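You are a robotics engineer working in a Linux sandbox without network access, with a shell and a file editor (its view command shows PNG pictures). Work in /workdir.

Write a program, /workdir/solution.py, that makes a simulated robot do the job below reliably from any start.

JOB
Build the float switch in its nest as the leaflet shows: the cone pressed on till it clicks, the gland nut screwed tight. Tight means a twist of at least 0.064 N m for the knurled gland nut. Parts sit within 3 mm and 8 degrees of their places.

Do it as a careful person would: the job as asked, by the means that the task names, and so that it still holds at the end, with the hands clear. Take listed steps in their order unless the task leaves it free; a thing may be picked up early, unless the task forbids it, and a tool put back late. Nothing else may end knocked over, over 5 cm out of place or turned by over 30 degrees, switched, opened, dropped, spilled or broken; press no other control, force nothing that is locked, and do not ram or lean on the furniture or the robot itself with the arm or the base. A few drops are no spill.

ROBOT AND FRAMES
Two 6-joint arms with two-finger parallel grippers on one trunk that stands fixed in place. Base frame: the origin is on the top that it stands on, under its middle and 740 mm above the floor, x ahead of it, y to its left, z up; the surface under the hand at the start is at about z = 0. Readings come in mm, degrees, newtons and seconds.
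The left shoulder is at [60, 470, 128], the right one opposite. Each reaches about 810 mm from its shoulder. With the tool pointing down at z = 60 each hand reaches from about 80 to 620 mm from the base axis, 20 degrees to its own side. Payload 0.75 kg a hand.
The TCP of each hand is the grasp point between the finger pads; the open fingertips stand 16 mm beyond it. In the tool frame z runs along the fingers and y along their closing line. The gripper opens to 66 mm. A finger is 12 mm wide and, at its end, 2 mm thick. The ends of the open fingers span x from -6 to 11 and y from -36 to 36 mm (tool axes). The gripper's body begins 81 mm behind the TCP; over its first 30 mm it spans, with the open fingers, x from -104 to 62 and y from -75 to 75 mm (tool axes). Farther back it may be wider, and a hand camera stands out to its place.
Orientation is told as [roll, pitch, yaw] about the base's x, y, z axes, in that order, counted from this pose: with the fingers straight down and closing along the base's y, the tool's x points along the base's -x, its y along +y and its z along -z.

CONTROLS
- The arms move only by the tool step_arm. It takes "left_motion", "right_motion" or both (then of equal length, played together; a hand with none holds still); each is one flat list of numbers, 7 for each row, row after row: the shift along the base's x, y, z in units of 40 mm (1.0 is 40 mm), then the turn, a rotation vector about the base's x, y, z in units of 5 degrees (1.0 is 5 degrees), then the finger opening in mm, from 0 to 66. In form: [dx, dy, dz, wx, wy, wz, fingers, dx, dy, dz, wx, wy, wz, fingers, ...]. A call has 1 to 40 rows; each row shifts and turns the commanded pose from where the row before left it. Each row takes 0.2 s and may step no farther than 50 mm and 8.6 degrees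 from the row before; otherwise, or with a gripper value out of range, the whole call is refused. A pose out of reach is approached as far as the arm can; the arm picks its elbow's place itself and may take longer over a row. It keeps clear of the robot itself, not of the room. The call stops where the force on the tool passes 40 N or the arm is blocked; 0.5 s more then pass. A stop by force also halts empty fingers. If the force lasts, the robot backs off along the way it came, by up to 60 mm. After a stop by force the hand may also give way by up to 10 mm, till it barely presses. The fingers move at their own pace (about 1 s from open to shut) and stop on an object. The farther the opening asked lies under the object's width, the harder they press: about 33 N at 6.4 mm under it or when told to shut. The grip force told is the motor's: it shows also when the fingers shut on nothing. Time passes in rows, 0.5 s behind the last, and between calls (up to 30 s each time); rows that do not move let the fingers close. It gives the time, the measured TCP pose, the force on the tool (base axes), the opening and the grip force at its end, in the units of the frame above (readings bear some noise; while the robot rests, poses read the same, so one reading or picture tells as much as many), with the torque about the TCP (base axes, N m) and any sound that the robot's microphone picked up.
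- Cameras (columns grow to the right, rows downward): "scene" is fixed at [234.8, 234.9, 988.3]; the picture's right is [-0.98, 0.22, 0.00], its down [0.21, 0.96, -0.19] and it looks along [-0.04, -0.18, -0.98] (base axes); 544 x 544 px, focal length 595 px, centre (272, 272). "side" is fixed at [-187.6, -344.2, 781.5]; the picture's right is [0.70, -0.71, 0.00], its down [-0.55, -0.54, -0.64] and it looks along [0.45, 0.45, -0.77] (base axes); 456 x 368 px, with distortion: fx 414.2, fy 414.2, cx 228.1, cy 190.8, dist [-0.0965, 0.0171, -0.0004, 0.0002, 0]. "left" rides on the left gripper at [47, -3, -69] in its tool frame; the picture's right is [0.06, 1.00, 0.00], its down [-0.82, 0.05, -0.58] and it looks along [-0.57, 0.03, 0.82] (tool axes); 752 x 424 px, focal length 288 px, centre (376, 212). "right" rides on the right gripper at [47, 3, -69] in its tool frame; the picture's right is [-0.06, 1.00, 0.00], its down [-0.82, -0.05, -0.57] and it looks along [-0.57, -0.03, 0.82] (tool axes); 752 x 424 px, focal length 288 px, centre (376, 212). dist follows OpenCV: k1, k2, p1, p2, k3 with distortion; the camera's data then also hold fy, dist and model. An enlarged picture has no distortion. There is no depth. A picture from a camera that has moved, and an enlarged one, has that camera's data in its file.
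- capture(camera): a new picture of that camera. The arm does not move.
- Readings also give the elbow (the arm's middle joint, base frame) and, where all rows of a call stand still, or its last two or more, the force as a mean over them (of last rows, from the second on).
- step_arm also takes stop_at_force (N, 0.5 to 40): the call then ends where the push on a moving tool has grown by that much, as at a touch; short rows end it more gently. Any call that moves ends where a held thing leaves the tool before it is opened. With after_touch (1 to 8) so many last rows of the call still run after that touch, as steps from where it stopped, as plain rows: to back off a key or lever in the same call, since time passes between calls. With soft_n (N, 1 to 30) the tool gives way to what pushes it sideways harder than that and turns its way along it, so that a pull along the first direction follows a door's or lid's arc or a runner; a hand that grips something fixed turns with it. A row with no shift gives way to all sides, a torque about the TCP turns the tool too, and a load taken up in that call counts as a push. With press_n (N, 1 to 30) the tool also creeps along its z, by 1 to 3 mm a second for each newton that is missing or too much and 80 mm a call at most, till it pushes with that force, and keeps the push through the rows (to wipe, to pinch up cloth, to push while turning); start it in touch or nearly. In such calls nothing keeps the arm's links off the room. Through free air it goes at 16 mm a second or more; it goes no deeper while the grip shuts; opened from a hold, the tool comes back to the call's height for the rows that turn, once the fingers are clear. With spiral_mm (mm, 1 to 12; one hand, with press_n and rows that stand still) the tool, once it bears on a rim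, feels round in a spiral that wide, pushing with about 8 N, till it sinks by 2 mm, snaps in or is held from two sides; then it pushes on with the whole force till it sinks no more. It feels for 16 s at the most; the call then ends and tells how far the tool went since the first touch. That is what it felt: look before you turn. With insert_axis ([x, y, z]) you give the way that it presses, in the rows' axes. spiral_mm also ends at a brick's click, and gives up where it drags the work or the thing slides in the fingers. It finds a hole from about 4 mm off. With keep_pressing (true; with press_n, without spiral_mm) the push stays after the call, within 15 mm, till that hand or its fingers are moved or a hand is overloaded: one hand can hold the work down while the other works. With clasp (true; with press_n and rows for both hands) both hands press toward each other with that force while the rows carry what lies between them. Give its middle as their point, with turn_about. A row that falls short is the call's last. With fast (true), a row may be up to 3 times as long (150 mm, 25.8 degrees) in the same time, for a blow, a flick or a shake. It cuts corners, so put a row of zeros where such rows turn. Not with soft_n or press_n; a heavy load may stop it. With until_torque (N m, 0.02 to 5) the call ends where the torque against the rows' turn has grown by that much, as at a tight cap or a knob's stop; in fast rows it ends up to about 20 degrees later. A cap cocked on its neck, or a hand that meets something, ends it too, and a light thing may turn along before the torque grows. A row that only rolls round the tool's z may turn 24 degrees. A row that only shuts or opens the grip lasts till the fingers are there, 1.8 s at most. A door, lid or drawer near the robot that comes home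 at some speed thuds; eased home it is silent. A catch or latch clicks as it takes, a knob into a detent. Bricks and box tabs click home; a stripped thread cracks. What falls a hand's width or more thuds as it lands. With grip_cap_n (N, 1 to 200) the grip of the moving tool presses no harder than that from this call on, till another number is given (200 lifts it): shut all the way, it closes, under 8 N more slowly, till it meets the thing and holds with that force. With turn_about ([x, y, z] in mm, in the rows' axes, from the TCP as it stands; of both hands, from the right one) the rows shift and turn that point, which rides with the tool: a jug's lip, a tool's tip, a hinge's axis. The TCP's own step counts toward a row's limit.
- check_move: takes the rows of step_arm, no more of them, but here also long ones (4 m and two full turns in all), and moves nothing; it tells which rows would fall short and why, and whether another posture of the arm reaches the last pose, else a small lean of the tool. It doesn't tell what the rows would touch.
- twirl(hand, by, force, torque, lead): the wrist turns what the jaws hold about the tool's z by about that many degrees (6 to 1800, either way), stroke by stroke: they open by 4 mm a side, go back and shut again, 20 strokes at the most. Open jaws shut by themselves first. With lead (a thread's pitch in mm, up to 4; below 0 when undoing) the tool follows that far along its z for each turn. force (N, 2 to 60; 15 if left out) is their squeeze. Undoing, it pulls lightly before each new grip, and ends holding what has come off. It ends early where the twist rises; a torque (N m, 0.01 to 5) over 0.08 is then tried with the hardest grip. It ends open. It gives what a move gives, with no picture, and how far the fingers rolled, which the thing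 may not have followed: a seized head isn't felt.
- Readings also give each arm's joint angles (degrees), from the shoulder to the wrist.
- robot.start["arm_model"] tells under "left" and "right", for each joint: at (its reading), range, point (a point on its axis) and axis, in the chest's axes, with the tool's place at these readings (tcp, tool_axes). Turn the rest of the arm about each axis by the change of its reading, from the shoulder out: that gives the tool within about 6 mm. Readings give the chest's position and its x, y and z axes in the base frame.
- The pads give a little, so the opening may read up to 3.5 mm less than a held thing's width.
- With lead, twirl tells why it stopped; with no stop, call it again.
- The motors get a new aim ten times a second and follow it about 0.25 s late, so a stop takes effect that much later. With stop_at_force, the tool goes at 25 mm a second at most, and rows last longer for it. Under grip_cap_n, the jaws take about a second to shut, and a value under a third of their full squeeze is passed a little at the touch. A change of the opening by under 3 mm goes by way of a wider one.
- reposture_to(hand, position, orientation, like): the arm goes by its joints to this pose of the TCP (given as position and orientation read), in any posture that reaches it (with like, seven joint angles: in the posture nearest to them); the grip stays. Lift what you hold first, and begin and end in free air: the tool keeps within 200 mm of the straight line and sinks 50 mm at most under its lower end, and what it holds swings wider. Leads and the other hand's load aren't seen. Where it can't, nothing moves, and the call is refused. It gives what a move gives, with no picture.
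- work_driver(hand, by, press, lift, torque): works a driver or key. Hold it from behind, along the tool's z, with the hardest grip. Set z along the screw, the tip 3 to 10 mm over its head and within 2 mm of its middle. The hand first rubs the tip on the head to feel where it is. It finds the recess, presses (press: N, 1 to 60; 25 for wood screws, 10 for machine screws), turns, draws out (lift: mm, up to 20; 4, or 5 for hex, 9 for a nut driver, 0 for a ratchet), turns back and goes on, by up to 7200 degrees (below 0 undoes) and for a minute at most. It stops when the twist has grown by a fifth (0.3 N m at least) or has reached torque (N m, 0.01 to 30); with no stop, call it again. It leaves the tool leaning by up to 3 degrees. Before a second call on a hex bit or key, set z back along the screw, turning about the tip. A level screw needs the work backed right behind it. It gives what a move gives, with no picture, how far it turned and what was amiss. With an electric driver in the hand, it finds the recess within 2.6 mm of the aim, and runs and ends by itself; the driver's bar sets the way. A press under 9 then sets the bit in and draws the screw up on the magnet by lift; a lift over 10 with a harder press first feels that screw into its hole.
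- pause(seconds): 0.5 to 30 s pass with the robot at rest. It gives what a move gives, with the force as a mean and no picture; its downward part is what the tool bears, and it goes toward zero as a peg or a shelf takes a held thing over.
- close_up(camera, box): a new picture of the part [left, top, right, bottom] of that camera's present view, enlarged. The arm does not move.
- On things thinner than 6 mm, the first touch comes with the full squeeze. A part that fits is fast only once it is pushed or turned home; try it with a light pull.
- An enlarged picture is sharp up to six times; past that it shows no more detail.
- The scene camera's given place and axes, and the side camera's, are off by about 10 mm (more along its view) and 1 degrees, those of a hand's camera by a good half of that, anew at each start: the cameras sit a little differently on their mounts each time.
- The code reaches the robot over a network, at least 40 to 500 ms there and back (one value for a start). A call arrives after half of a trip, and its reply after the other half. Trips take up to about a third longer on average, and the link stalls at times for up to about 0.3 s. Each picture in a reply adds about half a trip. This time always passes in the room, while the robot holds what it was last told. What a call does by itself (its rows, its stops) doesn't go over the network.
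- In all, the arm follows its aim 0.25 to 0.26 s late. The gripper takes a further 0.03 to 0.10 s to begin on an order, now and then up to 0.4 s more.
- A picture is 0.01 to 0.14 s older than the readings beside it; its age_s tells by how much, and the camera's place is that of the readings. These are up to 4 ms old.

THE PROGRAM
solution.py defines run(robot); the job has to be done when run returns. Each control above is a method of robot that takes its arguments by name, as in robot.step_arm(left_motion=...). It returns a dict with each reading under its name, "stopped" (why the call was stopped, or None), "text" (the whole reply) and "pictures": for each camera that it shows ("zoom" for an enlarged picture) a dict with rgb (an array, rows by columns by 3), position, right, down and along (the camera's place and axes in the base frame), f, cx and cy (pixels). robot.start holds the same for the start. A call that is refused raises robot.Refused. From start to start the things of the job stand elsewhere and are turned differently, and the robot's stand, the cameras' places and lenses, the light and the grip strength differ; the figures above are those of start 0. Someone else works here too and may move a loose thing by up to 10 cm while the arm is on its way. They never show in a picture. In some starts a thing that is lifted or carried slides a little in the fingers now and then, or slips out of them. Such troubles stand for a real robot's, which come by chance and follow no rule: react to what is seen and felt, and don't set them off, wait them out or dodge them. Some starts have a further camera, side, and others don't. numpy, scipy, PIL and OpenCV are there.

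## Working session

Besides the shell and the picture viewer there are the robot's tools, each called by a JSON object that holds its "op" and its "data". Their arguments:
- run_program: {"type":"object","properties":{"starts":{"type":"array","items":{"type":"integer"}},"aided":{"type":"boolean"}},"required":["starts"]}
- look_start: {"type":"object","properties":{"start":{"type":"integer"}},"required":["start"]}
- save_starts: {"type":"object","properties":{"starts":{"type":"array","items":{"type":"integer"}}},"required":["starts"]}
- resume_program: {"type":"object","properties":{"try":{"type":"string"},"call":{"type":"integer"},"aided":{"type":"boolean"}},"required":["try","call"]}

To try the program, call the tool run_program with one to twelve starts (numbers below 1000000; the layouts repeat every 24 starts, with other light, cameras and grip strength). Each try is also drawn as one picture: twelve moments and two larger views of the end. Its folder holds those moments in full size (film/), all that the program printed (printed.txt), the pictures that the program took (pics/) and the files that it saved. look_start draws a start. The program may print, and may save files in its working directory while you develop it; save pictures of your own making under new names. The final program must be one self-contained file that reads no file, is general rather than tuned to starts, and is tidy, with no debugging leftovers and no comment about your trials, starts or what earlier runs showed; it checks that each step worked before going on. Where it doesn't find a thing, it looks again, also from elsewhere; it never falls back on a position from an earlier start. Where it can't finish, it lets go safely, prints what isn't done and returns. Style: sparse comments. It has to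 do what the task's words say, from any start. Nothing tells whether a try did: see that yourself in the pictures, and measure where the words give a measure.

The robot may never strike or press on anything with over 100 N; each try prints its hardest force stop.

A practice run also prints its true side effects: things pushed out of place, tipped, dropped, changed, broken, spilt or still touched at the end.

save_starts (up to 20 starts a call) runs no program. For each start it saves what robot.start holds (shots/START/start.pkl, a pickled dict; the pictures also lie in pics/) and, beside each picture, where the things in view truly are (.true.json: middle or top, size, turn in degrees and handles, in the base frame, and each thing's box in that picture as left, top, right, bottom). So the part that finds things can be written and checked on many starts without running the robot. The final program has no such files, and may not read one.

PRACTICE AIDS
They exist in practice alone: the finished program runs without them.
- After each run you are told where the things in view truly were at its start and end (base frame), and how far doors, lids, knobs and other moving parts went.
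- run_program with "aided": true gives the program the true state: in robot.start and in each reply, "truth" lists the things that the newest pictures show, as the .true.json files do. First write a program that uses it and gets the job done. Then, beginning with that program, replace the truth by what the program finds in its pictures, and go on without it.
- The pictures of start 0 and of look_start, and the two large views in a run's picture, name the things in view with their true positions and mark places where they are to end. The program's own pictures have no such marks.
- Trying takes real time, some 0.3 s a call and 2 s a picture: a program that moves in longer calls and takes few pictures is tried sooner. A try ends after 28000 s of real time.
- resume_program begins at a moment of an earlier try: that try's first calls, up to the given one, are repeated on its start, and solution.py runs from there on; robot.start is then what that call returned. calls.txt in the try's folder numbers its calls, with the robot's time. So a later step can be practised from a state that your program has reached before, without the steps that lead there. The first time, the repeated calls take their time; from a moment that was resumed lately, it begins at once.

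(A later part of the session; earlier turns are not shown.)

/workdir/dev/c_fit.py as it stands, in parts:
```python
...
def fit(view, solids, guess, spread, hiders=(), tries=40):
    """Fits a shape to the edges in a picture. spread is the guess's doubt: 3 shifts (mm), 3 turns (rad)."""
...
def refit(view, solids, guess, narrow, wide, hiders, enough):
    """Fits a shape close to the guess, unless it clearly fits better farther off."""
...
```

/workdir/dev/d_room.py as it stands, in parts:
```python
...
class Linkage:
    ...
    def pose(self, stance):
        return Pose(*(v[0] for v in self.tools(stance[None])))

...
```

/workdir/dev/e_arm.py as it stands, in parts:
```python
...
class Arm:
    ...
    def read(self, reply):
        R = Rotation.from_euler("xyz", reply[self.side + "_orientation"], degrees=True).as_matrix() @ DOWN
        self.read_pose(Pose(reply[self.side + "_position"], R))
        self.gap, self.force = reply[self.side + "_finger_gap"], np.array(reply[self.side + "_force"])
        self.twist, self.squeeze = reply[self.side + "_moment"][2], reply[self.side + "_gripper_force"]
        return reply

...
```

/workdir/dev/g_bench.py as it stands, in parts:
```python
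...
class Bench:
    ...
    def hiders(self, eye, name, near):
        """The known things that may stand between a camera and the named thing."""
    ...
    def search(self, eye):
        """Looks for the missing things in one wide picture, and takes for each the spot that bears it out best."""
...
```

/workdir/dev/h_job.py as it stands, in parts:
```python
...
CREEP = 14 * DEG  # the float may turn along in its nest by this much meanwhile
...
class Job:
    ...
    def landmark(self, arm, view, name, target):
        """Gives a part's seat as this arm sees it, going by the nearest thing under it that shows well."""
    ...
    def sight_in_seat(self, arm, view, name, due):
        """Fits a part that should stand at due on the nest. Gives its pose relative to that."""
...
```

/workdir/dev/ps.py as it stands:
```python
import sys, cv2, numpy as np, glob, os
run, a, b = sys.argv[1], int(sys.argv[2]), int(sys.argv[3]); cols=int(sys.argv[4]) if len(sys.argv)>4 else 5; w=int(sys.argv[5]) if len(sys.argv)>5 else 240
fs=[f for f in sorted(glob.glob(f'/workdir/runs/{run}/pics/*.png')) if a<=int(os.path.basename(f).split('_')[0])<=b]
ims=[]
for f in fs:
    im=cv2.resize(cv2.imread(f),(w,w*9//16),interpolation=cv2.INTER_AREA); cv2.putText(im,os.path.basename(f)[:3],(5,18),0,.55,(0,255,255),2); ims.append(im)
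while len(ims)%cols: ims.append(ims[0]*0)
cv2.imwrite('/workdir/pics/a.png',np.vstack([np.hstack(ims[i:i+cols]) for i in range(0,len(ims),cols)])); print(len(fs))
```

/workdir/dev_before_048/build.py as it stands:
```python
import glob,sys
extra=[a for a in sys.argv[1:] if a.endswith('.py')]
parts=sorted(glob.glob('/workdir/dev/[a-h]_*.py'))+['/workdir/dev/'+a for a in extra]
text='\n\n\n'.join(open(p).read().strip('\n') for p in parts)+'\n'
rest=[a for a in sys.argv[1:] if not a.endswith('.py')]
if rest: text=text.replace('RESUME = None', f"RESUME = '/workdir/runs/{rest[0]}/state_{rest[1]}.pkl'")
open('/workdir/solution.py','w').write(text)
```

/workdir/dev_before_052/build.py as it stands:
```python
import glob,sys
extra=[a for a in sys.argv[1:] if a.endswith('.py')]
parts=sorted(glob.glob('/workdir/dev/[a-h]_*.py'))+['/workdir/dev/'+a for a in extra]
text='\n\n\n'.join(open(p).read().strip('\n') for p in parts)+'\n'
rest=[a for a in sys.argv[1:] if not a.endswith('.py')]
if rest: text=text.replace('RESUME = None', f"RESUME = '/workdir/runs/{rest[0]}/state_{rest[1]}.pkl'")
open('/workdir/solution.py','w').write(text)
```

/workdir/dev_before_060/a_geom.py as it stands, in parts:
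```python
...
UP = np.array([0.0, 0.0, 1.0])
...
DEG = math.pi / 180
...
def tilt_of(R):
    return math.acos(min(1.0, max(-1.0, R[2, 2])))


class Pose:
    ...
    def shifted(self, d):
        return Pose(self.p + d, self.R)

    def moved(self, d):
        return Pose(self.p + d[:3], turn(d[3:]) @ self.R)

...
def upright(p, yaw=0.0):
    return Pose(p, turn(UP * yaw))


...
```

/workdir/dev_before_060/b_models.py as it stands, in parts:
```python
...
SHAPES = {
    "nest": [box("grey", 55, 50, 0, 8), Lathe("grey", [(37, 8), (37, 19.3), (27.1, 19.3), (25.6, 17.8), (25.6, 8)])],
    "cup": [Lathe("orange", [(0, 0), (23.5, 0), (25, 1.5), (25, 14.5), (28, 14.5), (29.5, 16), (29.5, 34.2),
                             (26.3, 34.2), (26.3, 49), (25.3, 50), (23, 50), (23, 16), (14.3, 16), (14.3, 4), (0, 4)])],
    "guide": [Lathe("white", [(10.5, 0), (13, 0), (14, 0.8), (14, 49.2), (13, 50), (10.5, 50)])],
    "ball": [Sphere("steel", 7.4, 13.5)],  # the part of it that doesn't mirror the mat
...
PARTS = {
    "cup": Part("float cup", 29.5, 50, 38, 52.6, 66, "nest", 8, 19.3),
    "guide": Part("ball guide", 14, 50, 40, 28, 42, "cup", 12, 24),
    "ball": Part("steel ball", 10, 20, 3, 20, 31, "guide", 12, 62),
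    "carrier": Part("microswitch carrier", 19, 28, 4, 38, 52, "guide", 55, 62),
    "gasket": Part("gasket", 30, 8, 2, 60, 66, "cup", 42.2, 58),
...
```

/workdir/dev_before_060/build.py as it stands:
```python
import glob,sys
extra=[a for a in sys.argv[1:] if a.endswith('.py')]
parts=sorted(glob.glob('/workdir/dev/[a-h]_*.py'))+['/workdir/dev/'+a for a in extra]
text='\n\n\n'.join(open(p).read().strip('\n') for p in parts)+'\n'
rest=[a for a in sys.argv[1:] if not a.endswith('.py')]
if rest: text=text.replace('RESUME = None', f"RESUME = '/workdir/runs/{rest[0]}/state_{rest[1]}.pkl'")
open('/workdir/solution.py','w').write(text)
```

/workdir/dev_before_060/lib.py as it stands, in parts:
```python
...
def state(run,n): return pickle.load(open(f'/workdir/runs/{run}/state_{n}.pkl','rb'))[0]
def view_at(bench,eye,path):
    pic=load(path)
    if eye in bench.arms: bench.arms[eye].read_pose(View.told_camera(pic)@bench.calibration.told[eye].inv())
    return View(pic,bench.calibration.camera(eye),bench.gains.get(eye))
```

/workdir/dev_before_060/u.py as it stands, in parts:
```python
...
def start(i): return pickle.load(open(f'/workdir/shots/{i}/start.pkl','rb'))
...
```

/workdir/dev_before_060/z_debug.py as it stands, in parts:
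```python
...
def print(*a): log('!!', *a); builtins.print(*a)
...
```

View /workdir/pics/a.png

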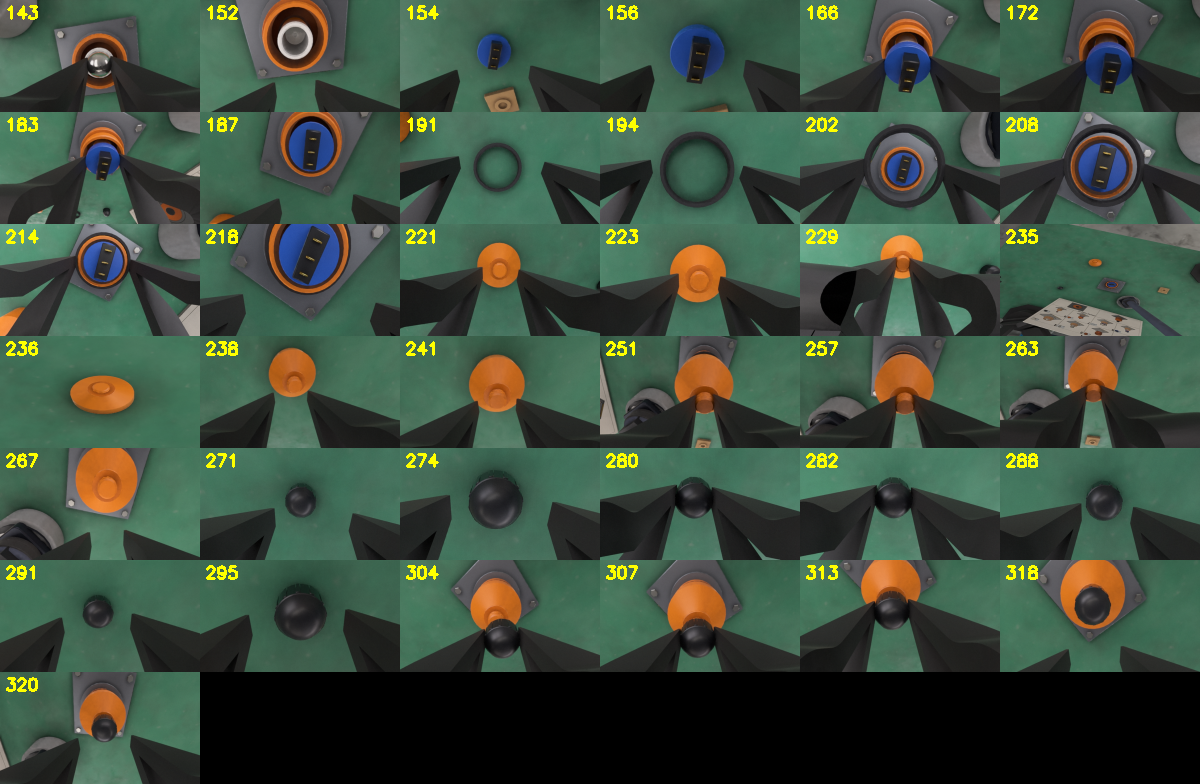

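```bash
cd /workdir; cp solution.py /workdir/plain_060.py; python3 dev/build.py z_debug.py
```

```text
(no output)
```

{"op": "run_program", "data": {"starts": [440,443], "aided": true}}

```text
start 440: the program ran to its end; ended at 539 s after 348 calls; force stops 0; side effects: none; picture: runs/062_start440/film.png
truly, at the start (base frame, mm): float cup middle [156.0, -287.0, 25.0], turned -9.0 degrees; ball guide middle [243.0, -235.0, 25.0], turned -70.0 degrees; steel ball middle [281.0, -134.0, 10.0], turned 22.0 degrees; microswitch carrier middle [198.0, -101.0, 13.0], turned -120.0 degrees; float gasket middle [57.0, -117.0, 4.0], turned 49.0 degrees; float cone middle [-112.0, 163.0, 30.0], turned 129.0 degrees; knurled gland nut middle [76.0, 149.0, 11.0], turned -173.0 degrees; ball rest middle [332.0, -191.0, 6.0], turned 135.0 degrees
truly, at the end (base frame, mm): float cup middle [127.0, -56.0, 33.0], turned 4.0 degrees; ball guide middle [127.0, -56.0, 36.0], turned -52.0 degrees; steel ball middle [127.0, -56.0, 21.0], turned -6.0 degrees; microswitch carrier middle [127.0, -56.0, 66.0], turned -41.0 degrees; float gasket middle [127.0, -56.0, 46.0], turned 78.0 degrees; float cone middle [127.0, -56.0, 80.0], turned 160.0 degrees; knurled gland nut middle [127.0, -56.0, 111.0], turned 180.0 degrees; ball rest middle [332.0, -191.0, 6.0], turned 135.0 degrees

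start 443: the program ran to its end; ended at 535 s after 325 calls; force stops 0; side effects: none; picture: runs/062_start443/film.png
truly, at the start (base frame, mm): float cup middle [348.0, 21.0, 25.0], turned 24.0 degrees; ball guide middle [169.0, -9.0, 25.0], turned -45.0 degrees; steel ball middle [88.0, -29.0, 10.0], turned -59.0 degrees; microswitch carrier middle [2.0, -116.0, 13.0], turned 162.0 degrees; float gasket middle [496.0, 106.0, 4.0], turned 88.0 degrees; float cone middle [355.0, 176.0, 30.0], turned 42.0 degrees; knurled gland nut middle [509.0, 265.0, 11.0], turned 173.0 degrees; leaflet middle [191.0, 276.0, 133.0], turned 39.0 degrees; ball rest middle [92.0, -120.0, 6.0], turned 45.0 degrees
truly, at the end (base frame, mm): float cup middle [226.0, 84.0, 33.0], turned 60.0 degrees; ball guide middle [225.0, 84.0, 36.0], turned -42.0 degrees; steel ball middle [225.0, 85.0, 21.0], turned -42.0 degrees; microswitch carrier middle [225.0, 84.0, 66.0], turned 45.0 degrees; float gasket middle [226.0, 85.0, 46.0], turned 4.0 degrees; float cone middle [226.0, 84.0, 80.0], turned 7.0 degrees; knurled gland nut middle [226.0, 84.0, 111.0], turned 118.0 degrees; leaflet middle [191.0, 276.0, 133.0], turned 39.0 degrees
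```

```bash
cd /workdir; python3 dev/ps.py 061_start443 28 112 6 200; head -3 runs/061_start440/calls.txt; cat runs/061_start440/printed.txt; ls runs/061_start440/pics | grep png | tail -22 | tr '\n' ' '; awk 'NR>1{d=$2-p; printf "%s:%.1f ", $1, d} {p=$2}' runs/061_start440/calls.txt | cut -d' ' -f 235-
```

```text
21
1 0.1 s close_up
2 4.2 s step_arm
3 6.2 s step_arm
253_zoom.png 270_right.png 276_zoom.png 279_zoom.png 281_zoom.png 289_zoom.png 299_zoom.png 317_zoom.png 319_zoom.png 326_zoom.png 340_zoom.png 344_zoom.png 347_zoom.png 351_zoom.png 359_zoom.png 365_zoom.png 367_zoom.png 374_zoom.png 380_zoom.png 384_zoom.png 386_zoom.png 512_zoom.png 236:0.1 237:0.9 238:1.5 239:1.7 240:4.0 241:0.1 242:5.5 243:8.6 244:0.1 245:1.2 246:0.1 247:1.0 248:1.4 249:1.0 250:1.3 251:1.6 252:5.5 253:0.1 254:1.1 255:1.8 256:0.9 257:1.0 258:1.0 259:1.1 260:1.0 261:0.9 262:0.1 263:1.1 264:1.0 265:1.0 266:0.9 267:1.0 268:0.9 269:1.0 270:1.0 271:0.9 272:1.4 273:1.3 274:1.2 275:1.2 276:1.7 277:2.4 278:1.4 279:0.0 280:1.3 281:0.0 282:1.8 283:0.9 284:1.8 285:1.0 286:0.9 287:1.0 288:0.0 289:1.2 290:0.9 291:1.0 292:0.9 293:1.0 294:1.0 295:1.5 296:1.4 297:1.1 298:1.6 299:2.4 300:1.9 301:0.1 302:1.3 303:1.7 304:1.6 305:0.0 306:9.0 307:1.2 308:0.0 309:1.7 310:0.9 311:0.1 312:1.1 313:0.9 314:1.4 315:0.9 316:1.2 317:1.5 318:4.5 319:0.0 320:1.3 321:1.0 322:1.1 323:1.0 324:1.0 325:0.1 326:1.1 327:0.0 328:1.2 329:0.9 330:1.0 331:0.9 332:1.0 333:0.1 334:1.3 335:1.1 336:1.6 337:1.5 338:1.2 339:0.1 340:1.2 341:2.0 342:2.7 343:0.1 344:4.1 345:0.1 346:1.0 347:1.0 348:0.9 349:1.0 350:0.9 351:1.2 352:1.0 353:0.9 354:1.0 355:0.9 356:1.0 357:1.0 358:0.9 359:1.4 360:2.1 361:4.2 362:1.6 363:1.1 364:3.8 365:1.0 366:0.9 367:1.0 368:1.0 369:1.3 370:1.4 371:4.1 372:1.7 373:1.1 374:3.8 375:1.0 376:1.0 377:0.9 378:1.0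 379:0.9 380:1.1 381:0.9 382:1.0 383:0.9 384:1.2 385:1.1 386:3.8 387:1.6 388:1.1 389:3.8 390:1.2 391:1.1 392:1.0 393:1.0 394:0.9 395:1.0 396:0.9 397:1.0 398:1.0 399:1.1 400:2.2 401:4.1 402:1.6 403:1.1 404:3.8 405:1.0 406:1.2 407:1.0 408:1.1 409:2.2 410:4.1 411:1.6 412:1.1 413:3.8 414:1.2 415:1.1 416:1.4 417:1.1 418:3.8 419:1.5 420:1.2 421:3.8 422:1.1 423:1.0 424:1.0 425:0.9 426:1.4 427:1.3 428:3.4 429:1.6 430:1.1 431:3.4 432:1.2 433:1.1 434:1.0 435:0.9 436:1.0 437:1.0 438:0.9 439:1.4 440:1.3 441:1.6 442:1.0 443:1.5 444:1.0 445:1.5 446:1.0 447:1.5 448:1.0 449:1.6 450:0.9 451:1.6 452:1.8 453:1.3 454:1.3 455:0.9 456:1.0 457:1.0 458:1.1 459:1.4 460:1.0 461:0.9 462:1.2 463:1.9 464:2.9 465:0.0 466:7.0 
```

View /workdir/pics/a.png

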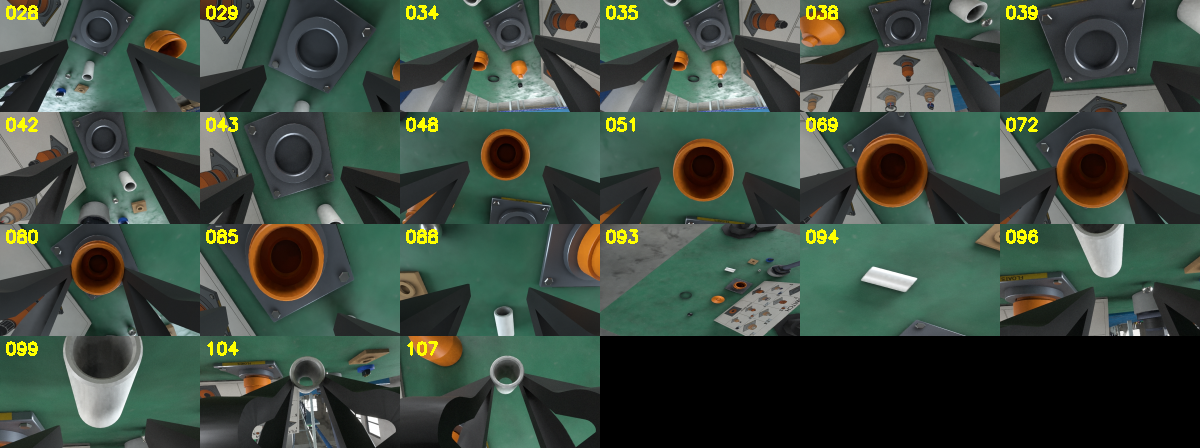

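```bash
cd /workdir; python3 dev/ps.py 061_start440 215 390 5 250; grep -n -v step_arm runs/061_start440/calls.txt | tail -32 | cut -d: -f2 | awk '{printf "%s ", $1}'
```

```text
25
153 161 166 176 178 182 190 207 209 214 220 236 241 244 246 253 262 279 281 288 301 305 308 311 319 325 327 333 339 343 345 465 
```

View /workdir/pics/a.png

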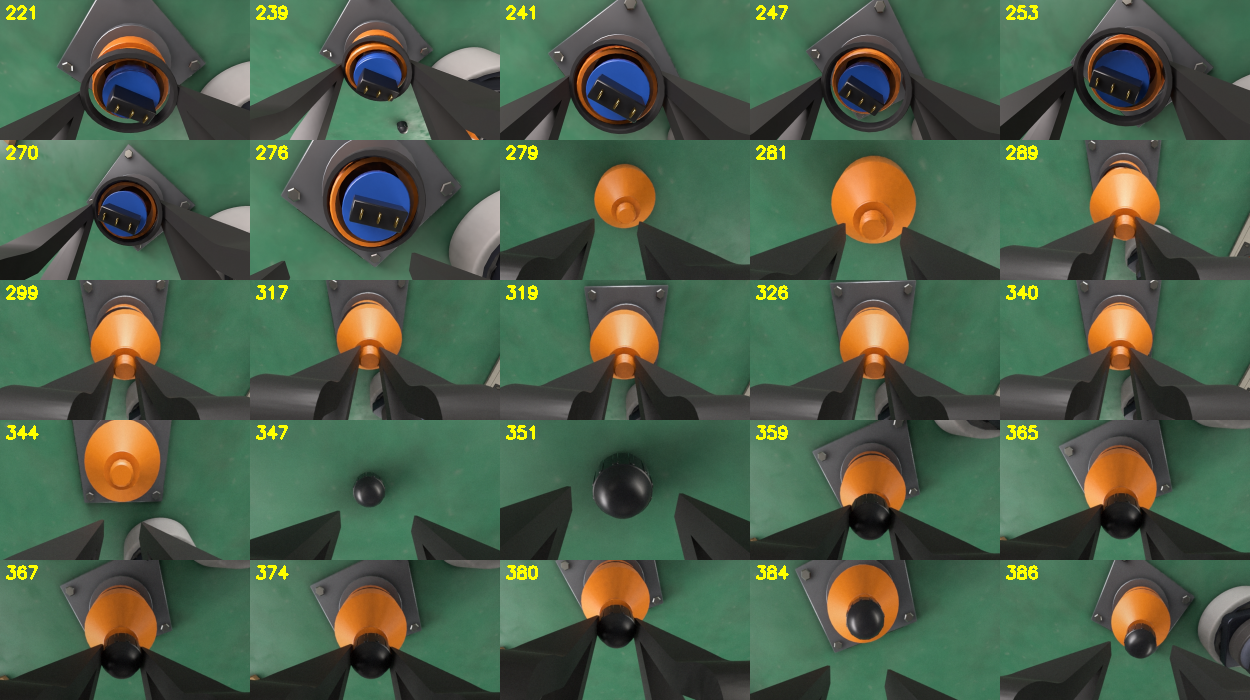

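```bash
cd /workdir; cat > solution.py <<'EOF'
def run(robot):
    print(robot.start.get('stopped'), robot.start.get('right_force'), robot.start.get('left_force'))
EOF
```

```text
(no output)
```

{"op": "resume_program", "data": {"try": "061_start440", "call": 243}}

```text
start 440: the program ran to its end; ended at 338 s after 0 calls; force stops 1, the hardest at 42 N; side effects: none; picture: runs/063_start440/film.png
truly, at the start (base frame, mm): float cup middle [156.0, -287.0, 25.0], turned -9.0 degrees; ball guide middle [243.0, -235.0, 25.0], turned -70.0 degrees; steel ball middle [281.0, -134.0, 10.0], turned 22.0 degrees; microswitch carrier middle [198.0, -101.0, 13.0], turned -120.0 degrees; float gasket middle [57.0, -117.0, 4.0], turned 49.0 degrees; float cone middle [-112.0, 163.0, 30.0], turned 129.0 degrees; knurled gland nut middle [76.0, 149.0, 11.0], turned -173.0 degrees; ball rest middle [332.0, -191.0, 6.0], turned 135.0 degrees
truly, at the end (base frame, mm): float cup middle [128.0, -56.0, 33.0], turned 30.0 degrees; ball guide middle [127.0, -56.0, 36.0], turned -28.0 degrees; steel ball middle [127.0, -56.0, 21.0], turned 22.0 degrees; microswitch carrier middle [127.0, -56.0, 66.0], turned 162.0 degrees; float gasket middle [129.0, -56.0, 56.0], turned 94.0 degrees; float cone middle [-112.0, 163.0, 30.0], turned 129.0 degrees; knurled gland nut middle [76.0, 149.0, 11.0], turned -173.0 degrees; ball rest middle [332.0, -191.0, 6.0], turned 135.0 degrees; leaflet middle [-124.0, -248.0, 133.0], turned 139.0 degrees
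None [1.7, 1.3, -1.7] [3.2, 5.4, 0.1]
```

{"op": "resume_program", "data": {"try": "061_start440", "call": 277}}

```text
start 440: the program ran to its end; ended at 378 s after 0 calls; force stops 0; side effects: fs cone is still touched; picture: runs/064_start440/film.png
truly, at the start (base frame, mm): float cup middle [156.0, -287.0, 25.0], turned -9.0 degrees; ball guide middle [243.0, -235.0, 25.0], turned -70.0 degrees; steel ball middle [281.0, -134.0, 10.0], turned 22.0 degrees; microswitch carrier middle [198.0, -101.0, 13.0], turned -120.0 degrees; float gasket middle [57.0, -117.0, 4.0], turned 49.0 degrees; float cone middle [-112.0, 163.0, 30.0], turned 129.0 degrees; knurled gland nut middle [76.0, 149.0, 11.0], turned -173.0 degrees; ball rest middle [332.0, -191.0, 6.0], turned 135.0 degrees
truly, at the end (base frame, mm): float cup middle [128.0, -56.0, 33.0], turned 31.0 degrees; microswitch carrier middle [128.0, -56.0, 65.0], turned 162.0 degrees; float gasket middle [128.0, -56.0, 51.0], turned 94.0 degrees; float cone middle [126.0, -58.0, 87.0], turned 169.0 degrees; knurled gland nut middle [76.0, 149.0, 11.0], turned -173.0 degrees; ball rest middle [332.0, -191.0, 6.0], turned 135.0 degrees; leaflet middle [-124.0, -248.0, 133.0], turned 139.0 degrees
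None [1.0, 0.3, 0.2] [-6.3, 12.2, 20.1]
```

```bash
cd /workdir; cp plain_060.py solution.py; python3 - <<'EOF'
import cv2, numpy as np
ims=[]
for n in ('239_right','253_zoom','270_right','276_zoom'):
    import glob
    f=glob.glob(f'runs/061_start440/pics/{n[:3]}_*.png')[0]
    im=cv2.imread(f); im=np.clip((im/255.)**0.7*255,0,255).astype(np.uint8); im=im[:, 110:650]; cv2.putText(im,n,(5,20),0,.7,(0,255,255),2); ims.append(im)
cv2.imwrite('pics/a.png',np.vstack([np.hstack(ims[i:i+2]) for i in (0,2)]))
EOF
awk 'NR>1{d=$2-p; printf "%s:%s%.1f ", $1, ($4=="step_arm"?"":"P"), d} {p=$2}' runs/061_start440/calls.txt | cut -d' ' -f 175-243; cat dev/lib.py
```

```text
176:P0.0 177:1.9 178:P0.0 179:2.0 180:1.5 181:1.0 182:P0.1 183:1.1 184:1.0 185:0.9 186:1.0 187:1.0 188:0.9 189:1.0 190:P0.0 191:1.2 192:1.0 193:0.9 194:1.0 195:0.9 196:1.0 197:1.0 198:0.9 199:1.0 200:1.5 201:1.4 202:1.2 203:1.1 204:2.2 205:1.8 206:1.9 207:P0.1 208:2.6 209:P0.1 210:2.2 211:1.8 212:1.0 213:0.9 214:P0.1 215:1.7 216:1.0 217:0.9 218:1.0 219:1.0 220:P0.0 221:1.2 222:1.0 223:0.9 224:1.0 225:0.9 226:1.0 227:1.0 228:1.7 229:1.2 230:1.1 231:1.0 232:1.9 233:1.8 234:1.8 235:1.7 236:P0.1 237:0.9 238:1.5 239:1.7 240:4.0 241:P0.1 242:5.5 243:8.6 244:P0.1
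import glob,sys
sys.path.insert(0,'/workdir/dev')
from u import *
for f in sorted(glob.glob('/workdir/dev/[a-h]_*.py')): exec(compile(open(f).read(),f,'exec'))
np.set_printoptions(precision=2,suppress=True,linewidth=200)
def draw(view,things,hiders=(),im=None,col=(0,255,255),k=1,sp=5.0):
    if im is None: im=cv2.resize(np.clip(view.image[:,:,::-1],0,255).astype(np.uint8),None,fx=k,fy=k,interpolation=cv2.INTER_CUBIC)
    for i,(s,p) in enumerate(things):
        e=visible_edges(view,s,p,list(hiders)+[t for j,t in enumerate(things) if j!=i],sp)
        for u in e[1]:
            x,y=ip((u+.5)*k-.5); im[max(y,0):y+1+(k>1),max(x,0):x+1+(k>1)]=col
    return im
import types
_mod=sys.modules['sol']=types.ModuleType('sol')
for _k,_v in list(globals().items()):
    if isinstance(_v,type): setattr(_mod,_k,_v)
class _Robot: pass
_mod._Robot=_Robot
def state(run,n): return pickle.load(open(f'/workdir/runs/{run}/state_{n}.pkl','rb'))[0]
def view_at(bench,eye,path):
    pic=load(path)
    if eye in bench.arms: bench.arms[eye].read_pose(View.told_camera(pic)@bench.calibration.told[eye].inv())
    return View(pic,bench.calibration.camera(eye),bench.gains.get(eye))
```

View /workdir/pics/a.png

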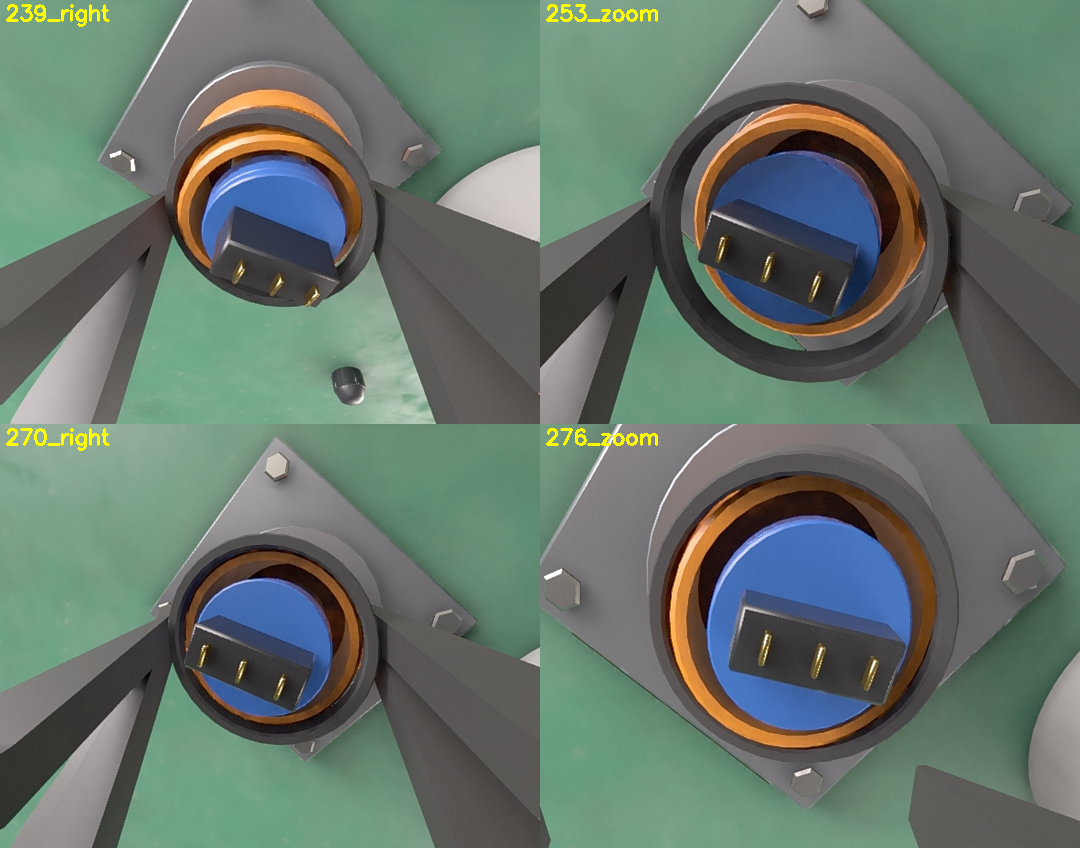

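```bash
cd /workdir; grep '==' runs/062_start440/log.txt; cat > dev/t24.py <<'EOF'
exec(open('/workdir/dev/lib.py').read())
import re
n=int(re.search(r'== \(cone\) #(\d+)',open('/workdir/runs/062_start440/log.txt').read()).group(1))
job=state('062_start440',n); b=job.bench; arm=b.arms['right']
job.done=[d for d in job.done if d!='gasket']; b.built.pop('gasket',None)
view=view_at(b,'right','/workdir/runs/061_start440/pics/276_zoom.png'); arm.gap=65
due=upright(UP*PARTS['gasket'].seat,CREEP)
f=job.sight_in_seat(arm,view,'gasket',due); print(f.support,f.pose.p,tilt_of(f.pose.R)/DEG)
seat=job.landmark(arm,view,'gasket',job.seat('gasket')); print(seat.p)
hid=b.hiders('right','gasket',seat.p)
for dz in (0,4,8,10,12):
    best=max((fit(view,SHAPES['gasket'],seat.moved(np.r_[0,0,dz,tx,ty,0]),[1,1,2,.04,.04,.05],hid,80) for tx in (-.15,0,.15) for ty in (-.15,0,.15)),key=lambda f:f.support)
    print(dz,round(best.support,2),best.count,best.pose.p-seat.p,best.pose.R[:2,2]/DEG)
EOF
python3 dev/t24.py
```

```text
== (cup) #37 t60
== (right) #52 t88
== (guide) #75 t115
== (right) #89 t134
== (ball) #108 t159
== (right) #118 t178
== (carrier) #137 t201
== (right) #148 t220
== (gasket) #164 t242
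== (right) #173 t259
== (cone) #193 t284
== (left) #203 t306
== (nut) #231 t342
== (left) #242 t362
== () #264 t387
0.4728637747385749 [ 1.14  2.08 -1.44] 0.3283483170748321
[125.73 -56.91  41.71]
0 0.54 181 [ 1.8   1.92 -1.32] [ 9.21 -5.05]
4 0.51 220 [1.36 1.29 1.5 ] [9.32 0.58]
8 0.47 427 [0.09 0.16 9.39] [11.56  7.83]
10 0.46 428 [0.09 0.15 9.41] [11.6   7.86]
12 0.47 427 [0.1  0.15 9.44] [11.61  7.91]
```

```bash
cd /workdir; python3 - <<'EOF'
import glob,re
out=[]
for f in sorted(glob.glob('runs/04[4-9]_*/log.txt')+glob.glob('runs/062_*/log.txt')):
    L=open(f).read().split('\n')
    for i,l in enumerate(L):
        if re.match(r'inspect\((left|right), gasket\)',l):
            j=i-1; s=[]
            while j>0 and not L[j].startswith(('set_fingers','insert','back_off')):
                m=re.search(r'\[(\d+)\] gasket sup ([\d.]+) n (\d+).* at \[(.*?)\] tilt \[(.*?)\]',L[j])
                if m: s.append(f"{m[2]}/{m[3]}/z{float(m[4].split()[2]):.0f}")
                j-=1
            out.append(f"{f[5:17]}:{'T' if 'True' in l else 'F'} "+','.join(s[::-1]))
print('; '.join(out))
EOF
```

```text
044_start10/:T 0.64/179/z42; 044_start51/:T 0.81/176/z42; 044_start53/:T 0.64/154/z42; 044_start54/:T 0.63/129/z41; 044_start56/:T 0.63/184/z41; 044_start57/:T 0.71/127/z42; 044_start58/:T 0.50/163/z42; 044_start59/:T 0.52/212/z42; 044_start60/:T 0.63/205/z42; 044_start61/:T 0.53/180/z41; 044_start63/:T 0.52/223/z44; 046_start19/:T 0.61/150/z42; 046_start302:T 0.58/128/z41; 046_start305:T 0.52/224/z42; 046_start307:T 0.67/135/z42; 046_start62/:T 0.51/147/z41; 046_start64/:T 0.79/127/z42; 046_start65/:T 0.68/141/z42; 046_start67/:T 0.72/183/z42; 046_start69/:T 0.66/201/z42; 046_start70/:T 0.71/142/z42; 046_start71/:T 0.71/131/z42; 046_start72/:T 0.63/138/z41; 047_start400:T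 0.69/208/z42; 047_start402:T 0.71/184/z41; 047_start403:T 0.88/167/z42; 047_start404:T 0.90/135/z42; 047_start405:T 0.63/190/z42; 047_start406:T 0.66/149/z41; 047_start407:T 0.86/128/z41; 047_start408:T 0.65/169/z42; 047_start409:T 0.73/134/z43; 047_start410:F 0.54/328/z51,0.63/348/z52,0.59/302/z51; 047_start410:F 0.62/319/z50,0.61/385/z52,0.61/294/z51; 047_start410:F 0.51/335/z52,0.65/307/z52,0.61/292/z51; 047_start410:F 0.58/301/z51,0.59/376/z52,0.60/336/z51; 047_start410:F 0.56/326/z50,0.51/253/z50,0.56/263/z49; 047_start410:F 0.51/349/z51,0.58/175/z41,0.55/322/z50; 048_start410:T 0.78/143/z41; 049_start401:T 0.65/153/z42; 049_start411:T 0.82/144/z42; 049_start412:T 0.58/201/z42; 049_start413:T 0.72/156/z42; 049_start414:T 0.56/158/z41; 049_start415:T 0.83/153/z42; 049_start416:T 0.62/149/z42; 049_start418:T 0.62/132/z42; 049_start419:T 0.54/155/z41; 049_start420:T 0.48/207/z42,0.52/167/z41; 049_start421:T 0.56/157/z41; 062_start440:T 0.71/177/z41; 062_start443:T 0.55/141/z42
```

```bash
cd /workdir; cat > dev/t25.py <<'EOF'
exec(open('/workdir/dev/lib.py').read())
import re,os
from multiprocessing import Pool
def pic_before(run,n):
    calls=[l.split() for l in open(f'/workdir/runs/{run}/calls.txt')]
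    k=sum(1 for c in calls if c[-1] in('capture','close_up') and int(c[0])<=n)
    fs=[f for f in sorted(glob.glob(f'/workdir/runs/{run}/pics/*.png')) if not os.path.basename(f).startswith('000')]
    return fs[k-1]
def one(a):
    run,path=a
    t=open(f'/workdir/runs/{run}/log.txt').read()
    m=re.search(r'inspect\((left|right), gasket\) -> True.*\n(?:.*\n){0,3}?== \(cone\) #(\d+)',t)
    if not m: return None
    try: job=state(run,int(m[2]))
    except Exception as e: return None
    b=job.bench; arm=b.arms[m[1]]
    job.done=[d for d in job.done if d!='gasket']; b.built.pop('gasket',None)
    view=view_at(b,m[1],path or pic_before(run,int(m[2])))
    seat=job.landmark(arm,view,'gasket',job.seat('gasket'))
    if not seat: return None
    hid=b.hiders(m[1],'gasket',seat.p)
    r=[refit(view,SHAPES['gasket'],seat.shifted(UP*dz),[1,1,1.2,.01,.01,.05],[3,3,6,.09,.09,.1],hid,.48) for dz in (0,9)]
    return run[4:].replace('start','')+' '+' '.join(f"{f.support:.2f}/{f.count}/{(f.pose.p-seat.p)[2]:.0f}={f.count*(f.support-.3):.0f}" for f in r)
runs=[(os.path.basename(os.path.dirname(f)),None) for f in sorted(glob.glob('/workdir/runs/04[4-9]_*/log.txt')+glob.glob('/workdir/runs/062_*/log.txt'))]
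runs.append(('062_start440','/workdir/runs/061_start440/pics/276_zoom.png'))
with Pool(4) as p: print('\n'.join(filter(None,p.map(one,runs))))
EOF
python3 dev/t25.py | paste - - | column -t -s$'\t'
```

```text
bash: column: command not found
multiprocessing.pool.RemoteTraceback: 
"""
Traceback (most recent call last):
  File "/workdir/dev/t25.py", line 18, in one
    view=view_at(b,m[1],path or pic_before(run,int(m[2])))
                                ~~~~~~~~~~^^^^^^^^^^^^^^^
  File "/workdir/dev/t25.py", line 8, in pic_before
    return fs[k-1]
           ~~^^^^^
IndexError: list index out of range
"""

The above exception was the direct cause of the following exception:

Traceback (most recent call last):
  File "/workdir/dev/t25.py", line 26, in <module>
    with Pool(4) as p: print('\n'.join(filter(None,p.map(one,runs))))
                                                   ~~~~~^^^^^^^^^^
IndexError: list index out of range
```

```bash
cd /workdir; sed -i 's/    return fs\[k-1\]/    return fs[k-1] if k<=len(fs) else None/; s/    view=view_at(b,m\[1\],path or pic_before(run,int(m\[2\])))/    path=path or pic_before(run,int(m[2]))\n    if not path: return None\n    view=view_at(b,m[1],path)/' dev/t25.py; python3 dev/t25.py | paste - - 
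```

```text
10 0.60/151/-1=46 0.49/226/3=43	51 0.80/173/-0=86 0.80/175/-1=88
53 0.62/152/-1=48 0.38/244/4=19	54 0.62/129/-0=42 0.54/351/12=86
56 0.59/182/-1=53 0.46/416/11=67	57 0.68/127/-0=49 0.41/198/3=23
58 0.51/163/-1=34 0.51/182/-0=38	59 0.52/205/-1=46 0.51/242/-1=51
60 0.62/182/-1=58 0.48/272/3=50	61 0.51/181/-1=37 0.32/337/6=5
63 0.52/224/-0=48 0.40/297/4=29	19 0.53/133/-1=31 0.61/164/0=51
302 0.58/128/-1=35 0.58/129/-1=36	305 0.51/195/-1=41 0.48/308/4=54
307 0.66/134/-0=49 0.66/134/-0=48	62 0.50/143/-1=29 0.38/258/6=20
64 0.79/127/-0=62 0.79/127/-0=63	65 0.66/141/-1=51 0.35/325/7=17
67 0.72/183/-0=77 0.53/263/3=62	69 0.62/175/-1=56 0.66/202/-1=72
70 0.71/142/-1=58 0.73/141/-1=60	71 0.71/131/-0=54 0.51/211/3=44
72 0.59/139/-1=40 0.49/369/11=70	400 0.69/207/-1=81 0.45/292/5=42
402 0.67/192/-1=70 0.70/216/-1=86	403 0.88/160/-0=92 0.88/168/-0=98
404 0.90/135/-0=81 0.54/214/2=52	405 0.60/172/-1=52 0.54/208/3=50
406 0.66/149/-1=53 0.66/148/-1=54	407 0.86/127/-1=71 0.57/240/1=65
408 0.65/169/-1=60 0.52/232/2=51	409 0.69/133/-1=51 0.36/327/12=19
401 0.63/152/-1=51 0.67/162/-1=60	411 0.81/144/-0=74 0.40/352/12=34
412 0.58/193/-0=53 0.52/284/3=61	413 0.72/156/-0=65 0.44/237/4=32
414 0.56/158/-1=41 0.46/250/4=41	415 0.81/151/-0=77 0.59/179/1=52
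416 0.60/161/-0=48 0.27/303/6=-8	418 0.55/131/-1=33 0.49/342/11=66
419 0.54/147/-1=35 0.57/169/-0=46	420 0.50/169/-1=34 0.40/262/4=26
421 0.51/143/-1=30 0.39/229/4=20	440 0.69/173/-1=67 0.63/212/-1=71
443 0.53/136/-1=31 0.54/148/-0=36	440 0.47/163/-1=28 0.47/435/10=72
```

```bash
cd /workdir; for f in runs/049_*/log.txt runs/062_*/log.txt; do awk '/^== \(gasket\)/{g=1} /^== \(cone\)/{g=0} g&&/^insert/{print substr(FILENAME,14,4), $0}' $f | sed 's/insert(\(left\|right\), \[[^]]*\])/\1/' | cut -c1-150; done
```

```text
t401 left -> True gap 58.7 F [-1.   4.6  2.1] foot [ 97.94 -80.57  46.57] tilt [-0.05 -0.96] #195(+5) t282
t411 left -> True gap 58.4 F [-1.9  6.8  1.8] foot [157.95  16.98  46.38] tilt [ 0.28 -1.91] #183(+4) t279
t412 left -> True gap 58.8 F [ 0.1 12.9 -0.9] foot [100.95  16.36  44.58] tilt [ 0.08 -1.78] #204(+3) t330
t413 left -> True gap 58.6 F [-3.1  7.5  0.5] foot [153.54  15.18  46.58] tilt [ 0.31 -1.98] #202(+4) t364
t414 right -> True gap 58.7 F [-1.6 -8.2  0. ] foot [ 84.29 -58.51  46.24] tilt [0.05 1.75] #187(+3) t338
t415 right -> True gap 59.0 F [-0.3 -6.2  2.2] foot [ 97.97 -79.35  45.04] tilt [0.39 1.9 ] #165(+5) t287
t416 right -> True gap 58.7 F [-0.6 -0.2 -6. ] foot [127.67 -58.73  45.71] tilt [0.69 2.13] #181(+6) t342
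t418 left -> True gap 58.7 F [-2.9 21.2 -2. ] foot [101.65 -81.26  44.85] tilt [-0.31 -1.14] #168(+4) t269
t419 left -> True gap 58.3 F [-4.5  7.7  0.5] foot [225.31  81.89  46.49] tilt [ 0.62 -2.14] #174(+4) t301
t420 right -> False gap 58.8 F [-1.  -7.1  2.2] foot [102.3  -78.95  46.74] tilt [0.06 6.23] #185(+4) t280
t420 right -> False gap 58.8 F [-0.2 -3.8  3.5] foot [102.21 -78.88  45.13] tilt [0.15 7.99] #197(+6) t295
t420 right -> True gap 58.8 F [-2.1 -3.8  1.1] foot [102.65 -78.26  47.34] tilt [0.17 2.67] #212(+5) t312
t421 left -> True gap 58.4 F [-1.3 13.6 -1.6] foot [100.04  21.36  44.86] tilt [-0.18 -1.31] #181(+5) t315
t440 right -> True gap 58.9 F [-0.4  5.2 -3.6] foot [127.44 -58.81  45.32] tilt [0.63 1.37] #189(+7) t278
t443 left -> True gap 58.5 F [-1.4  5.6  3.3] foot [222.83  81.7   46.42] tilt [-0.09 -2.35] #172(+5) t276
```

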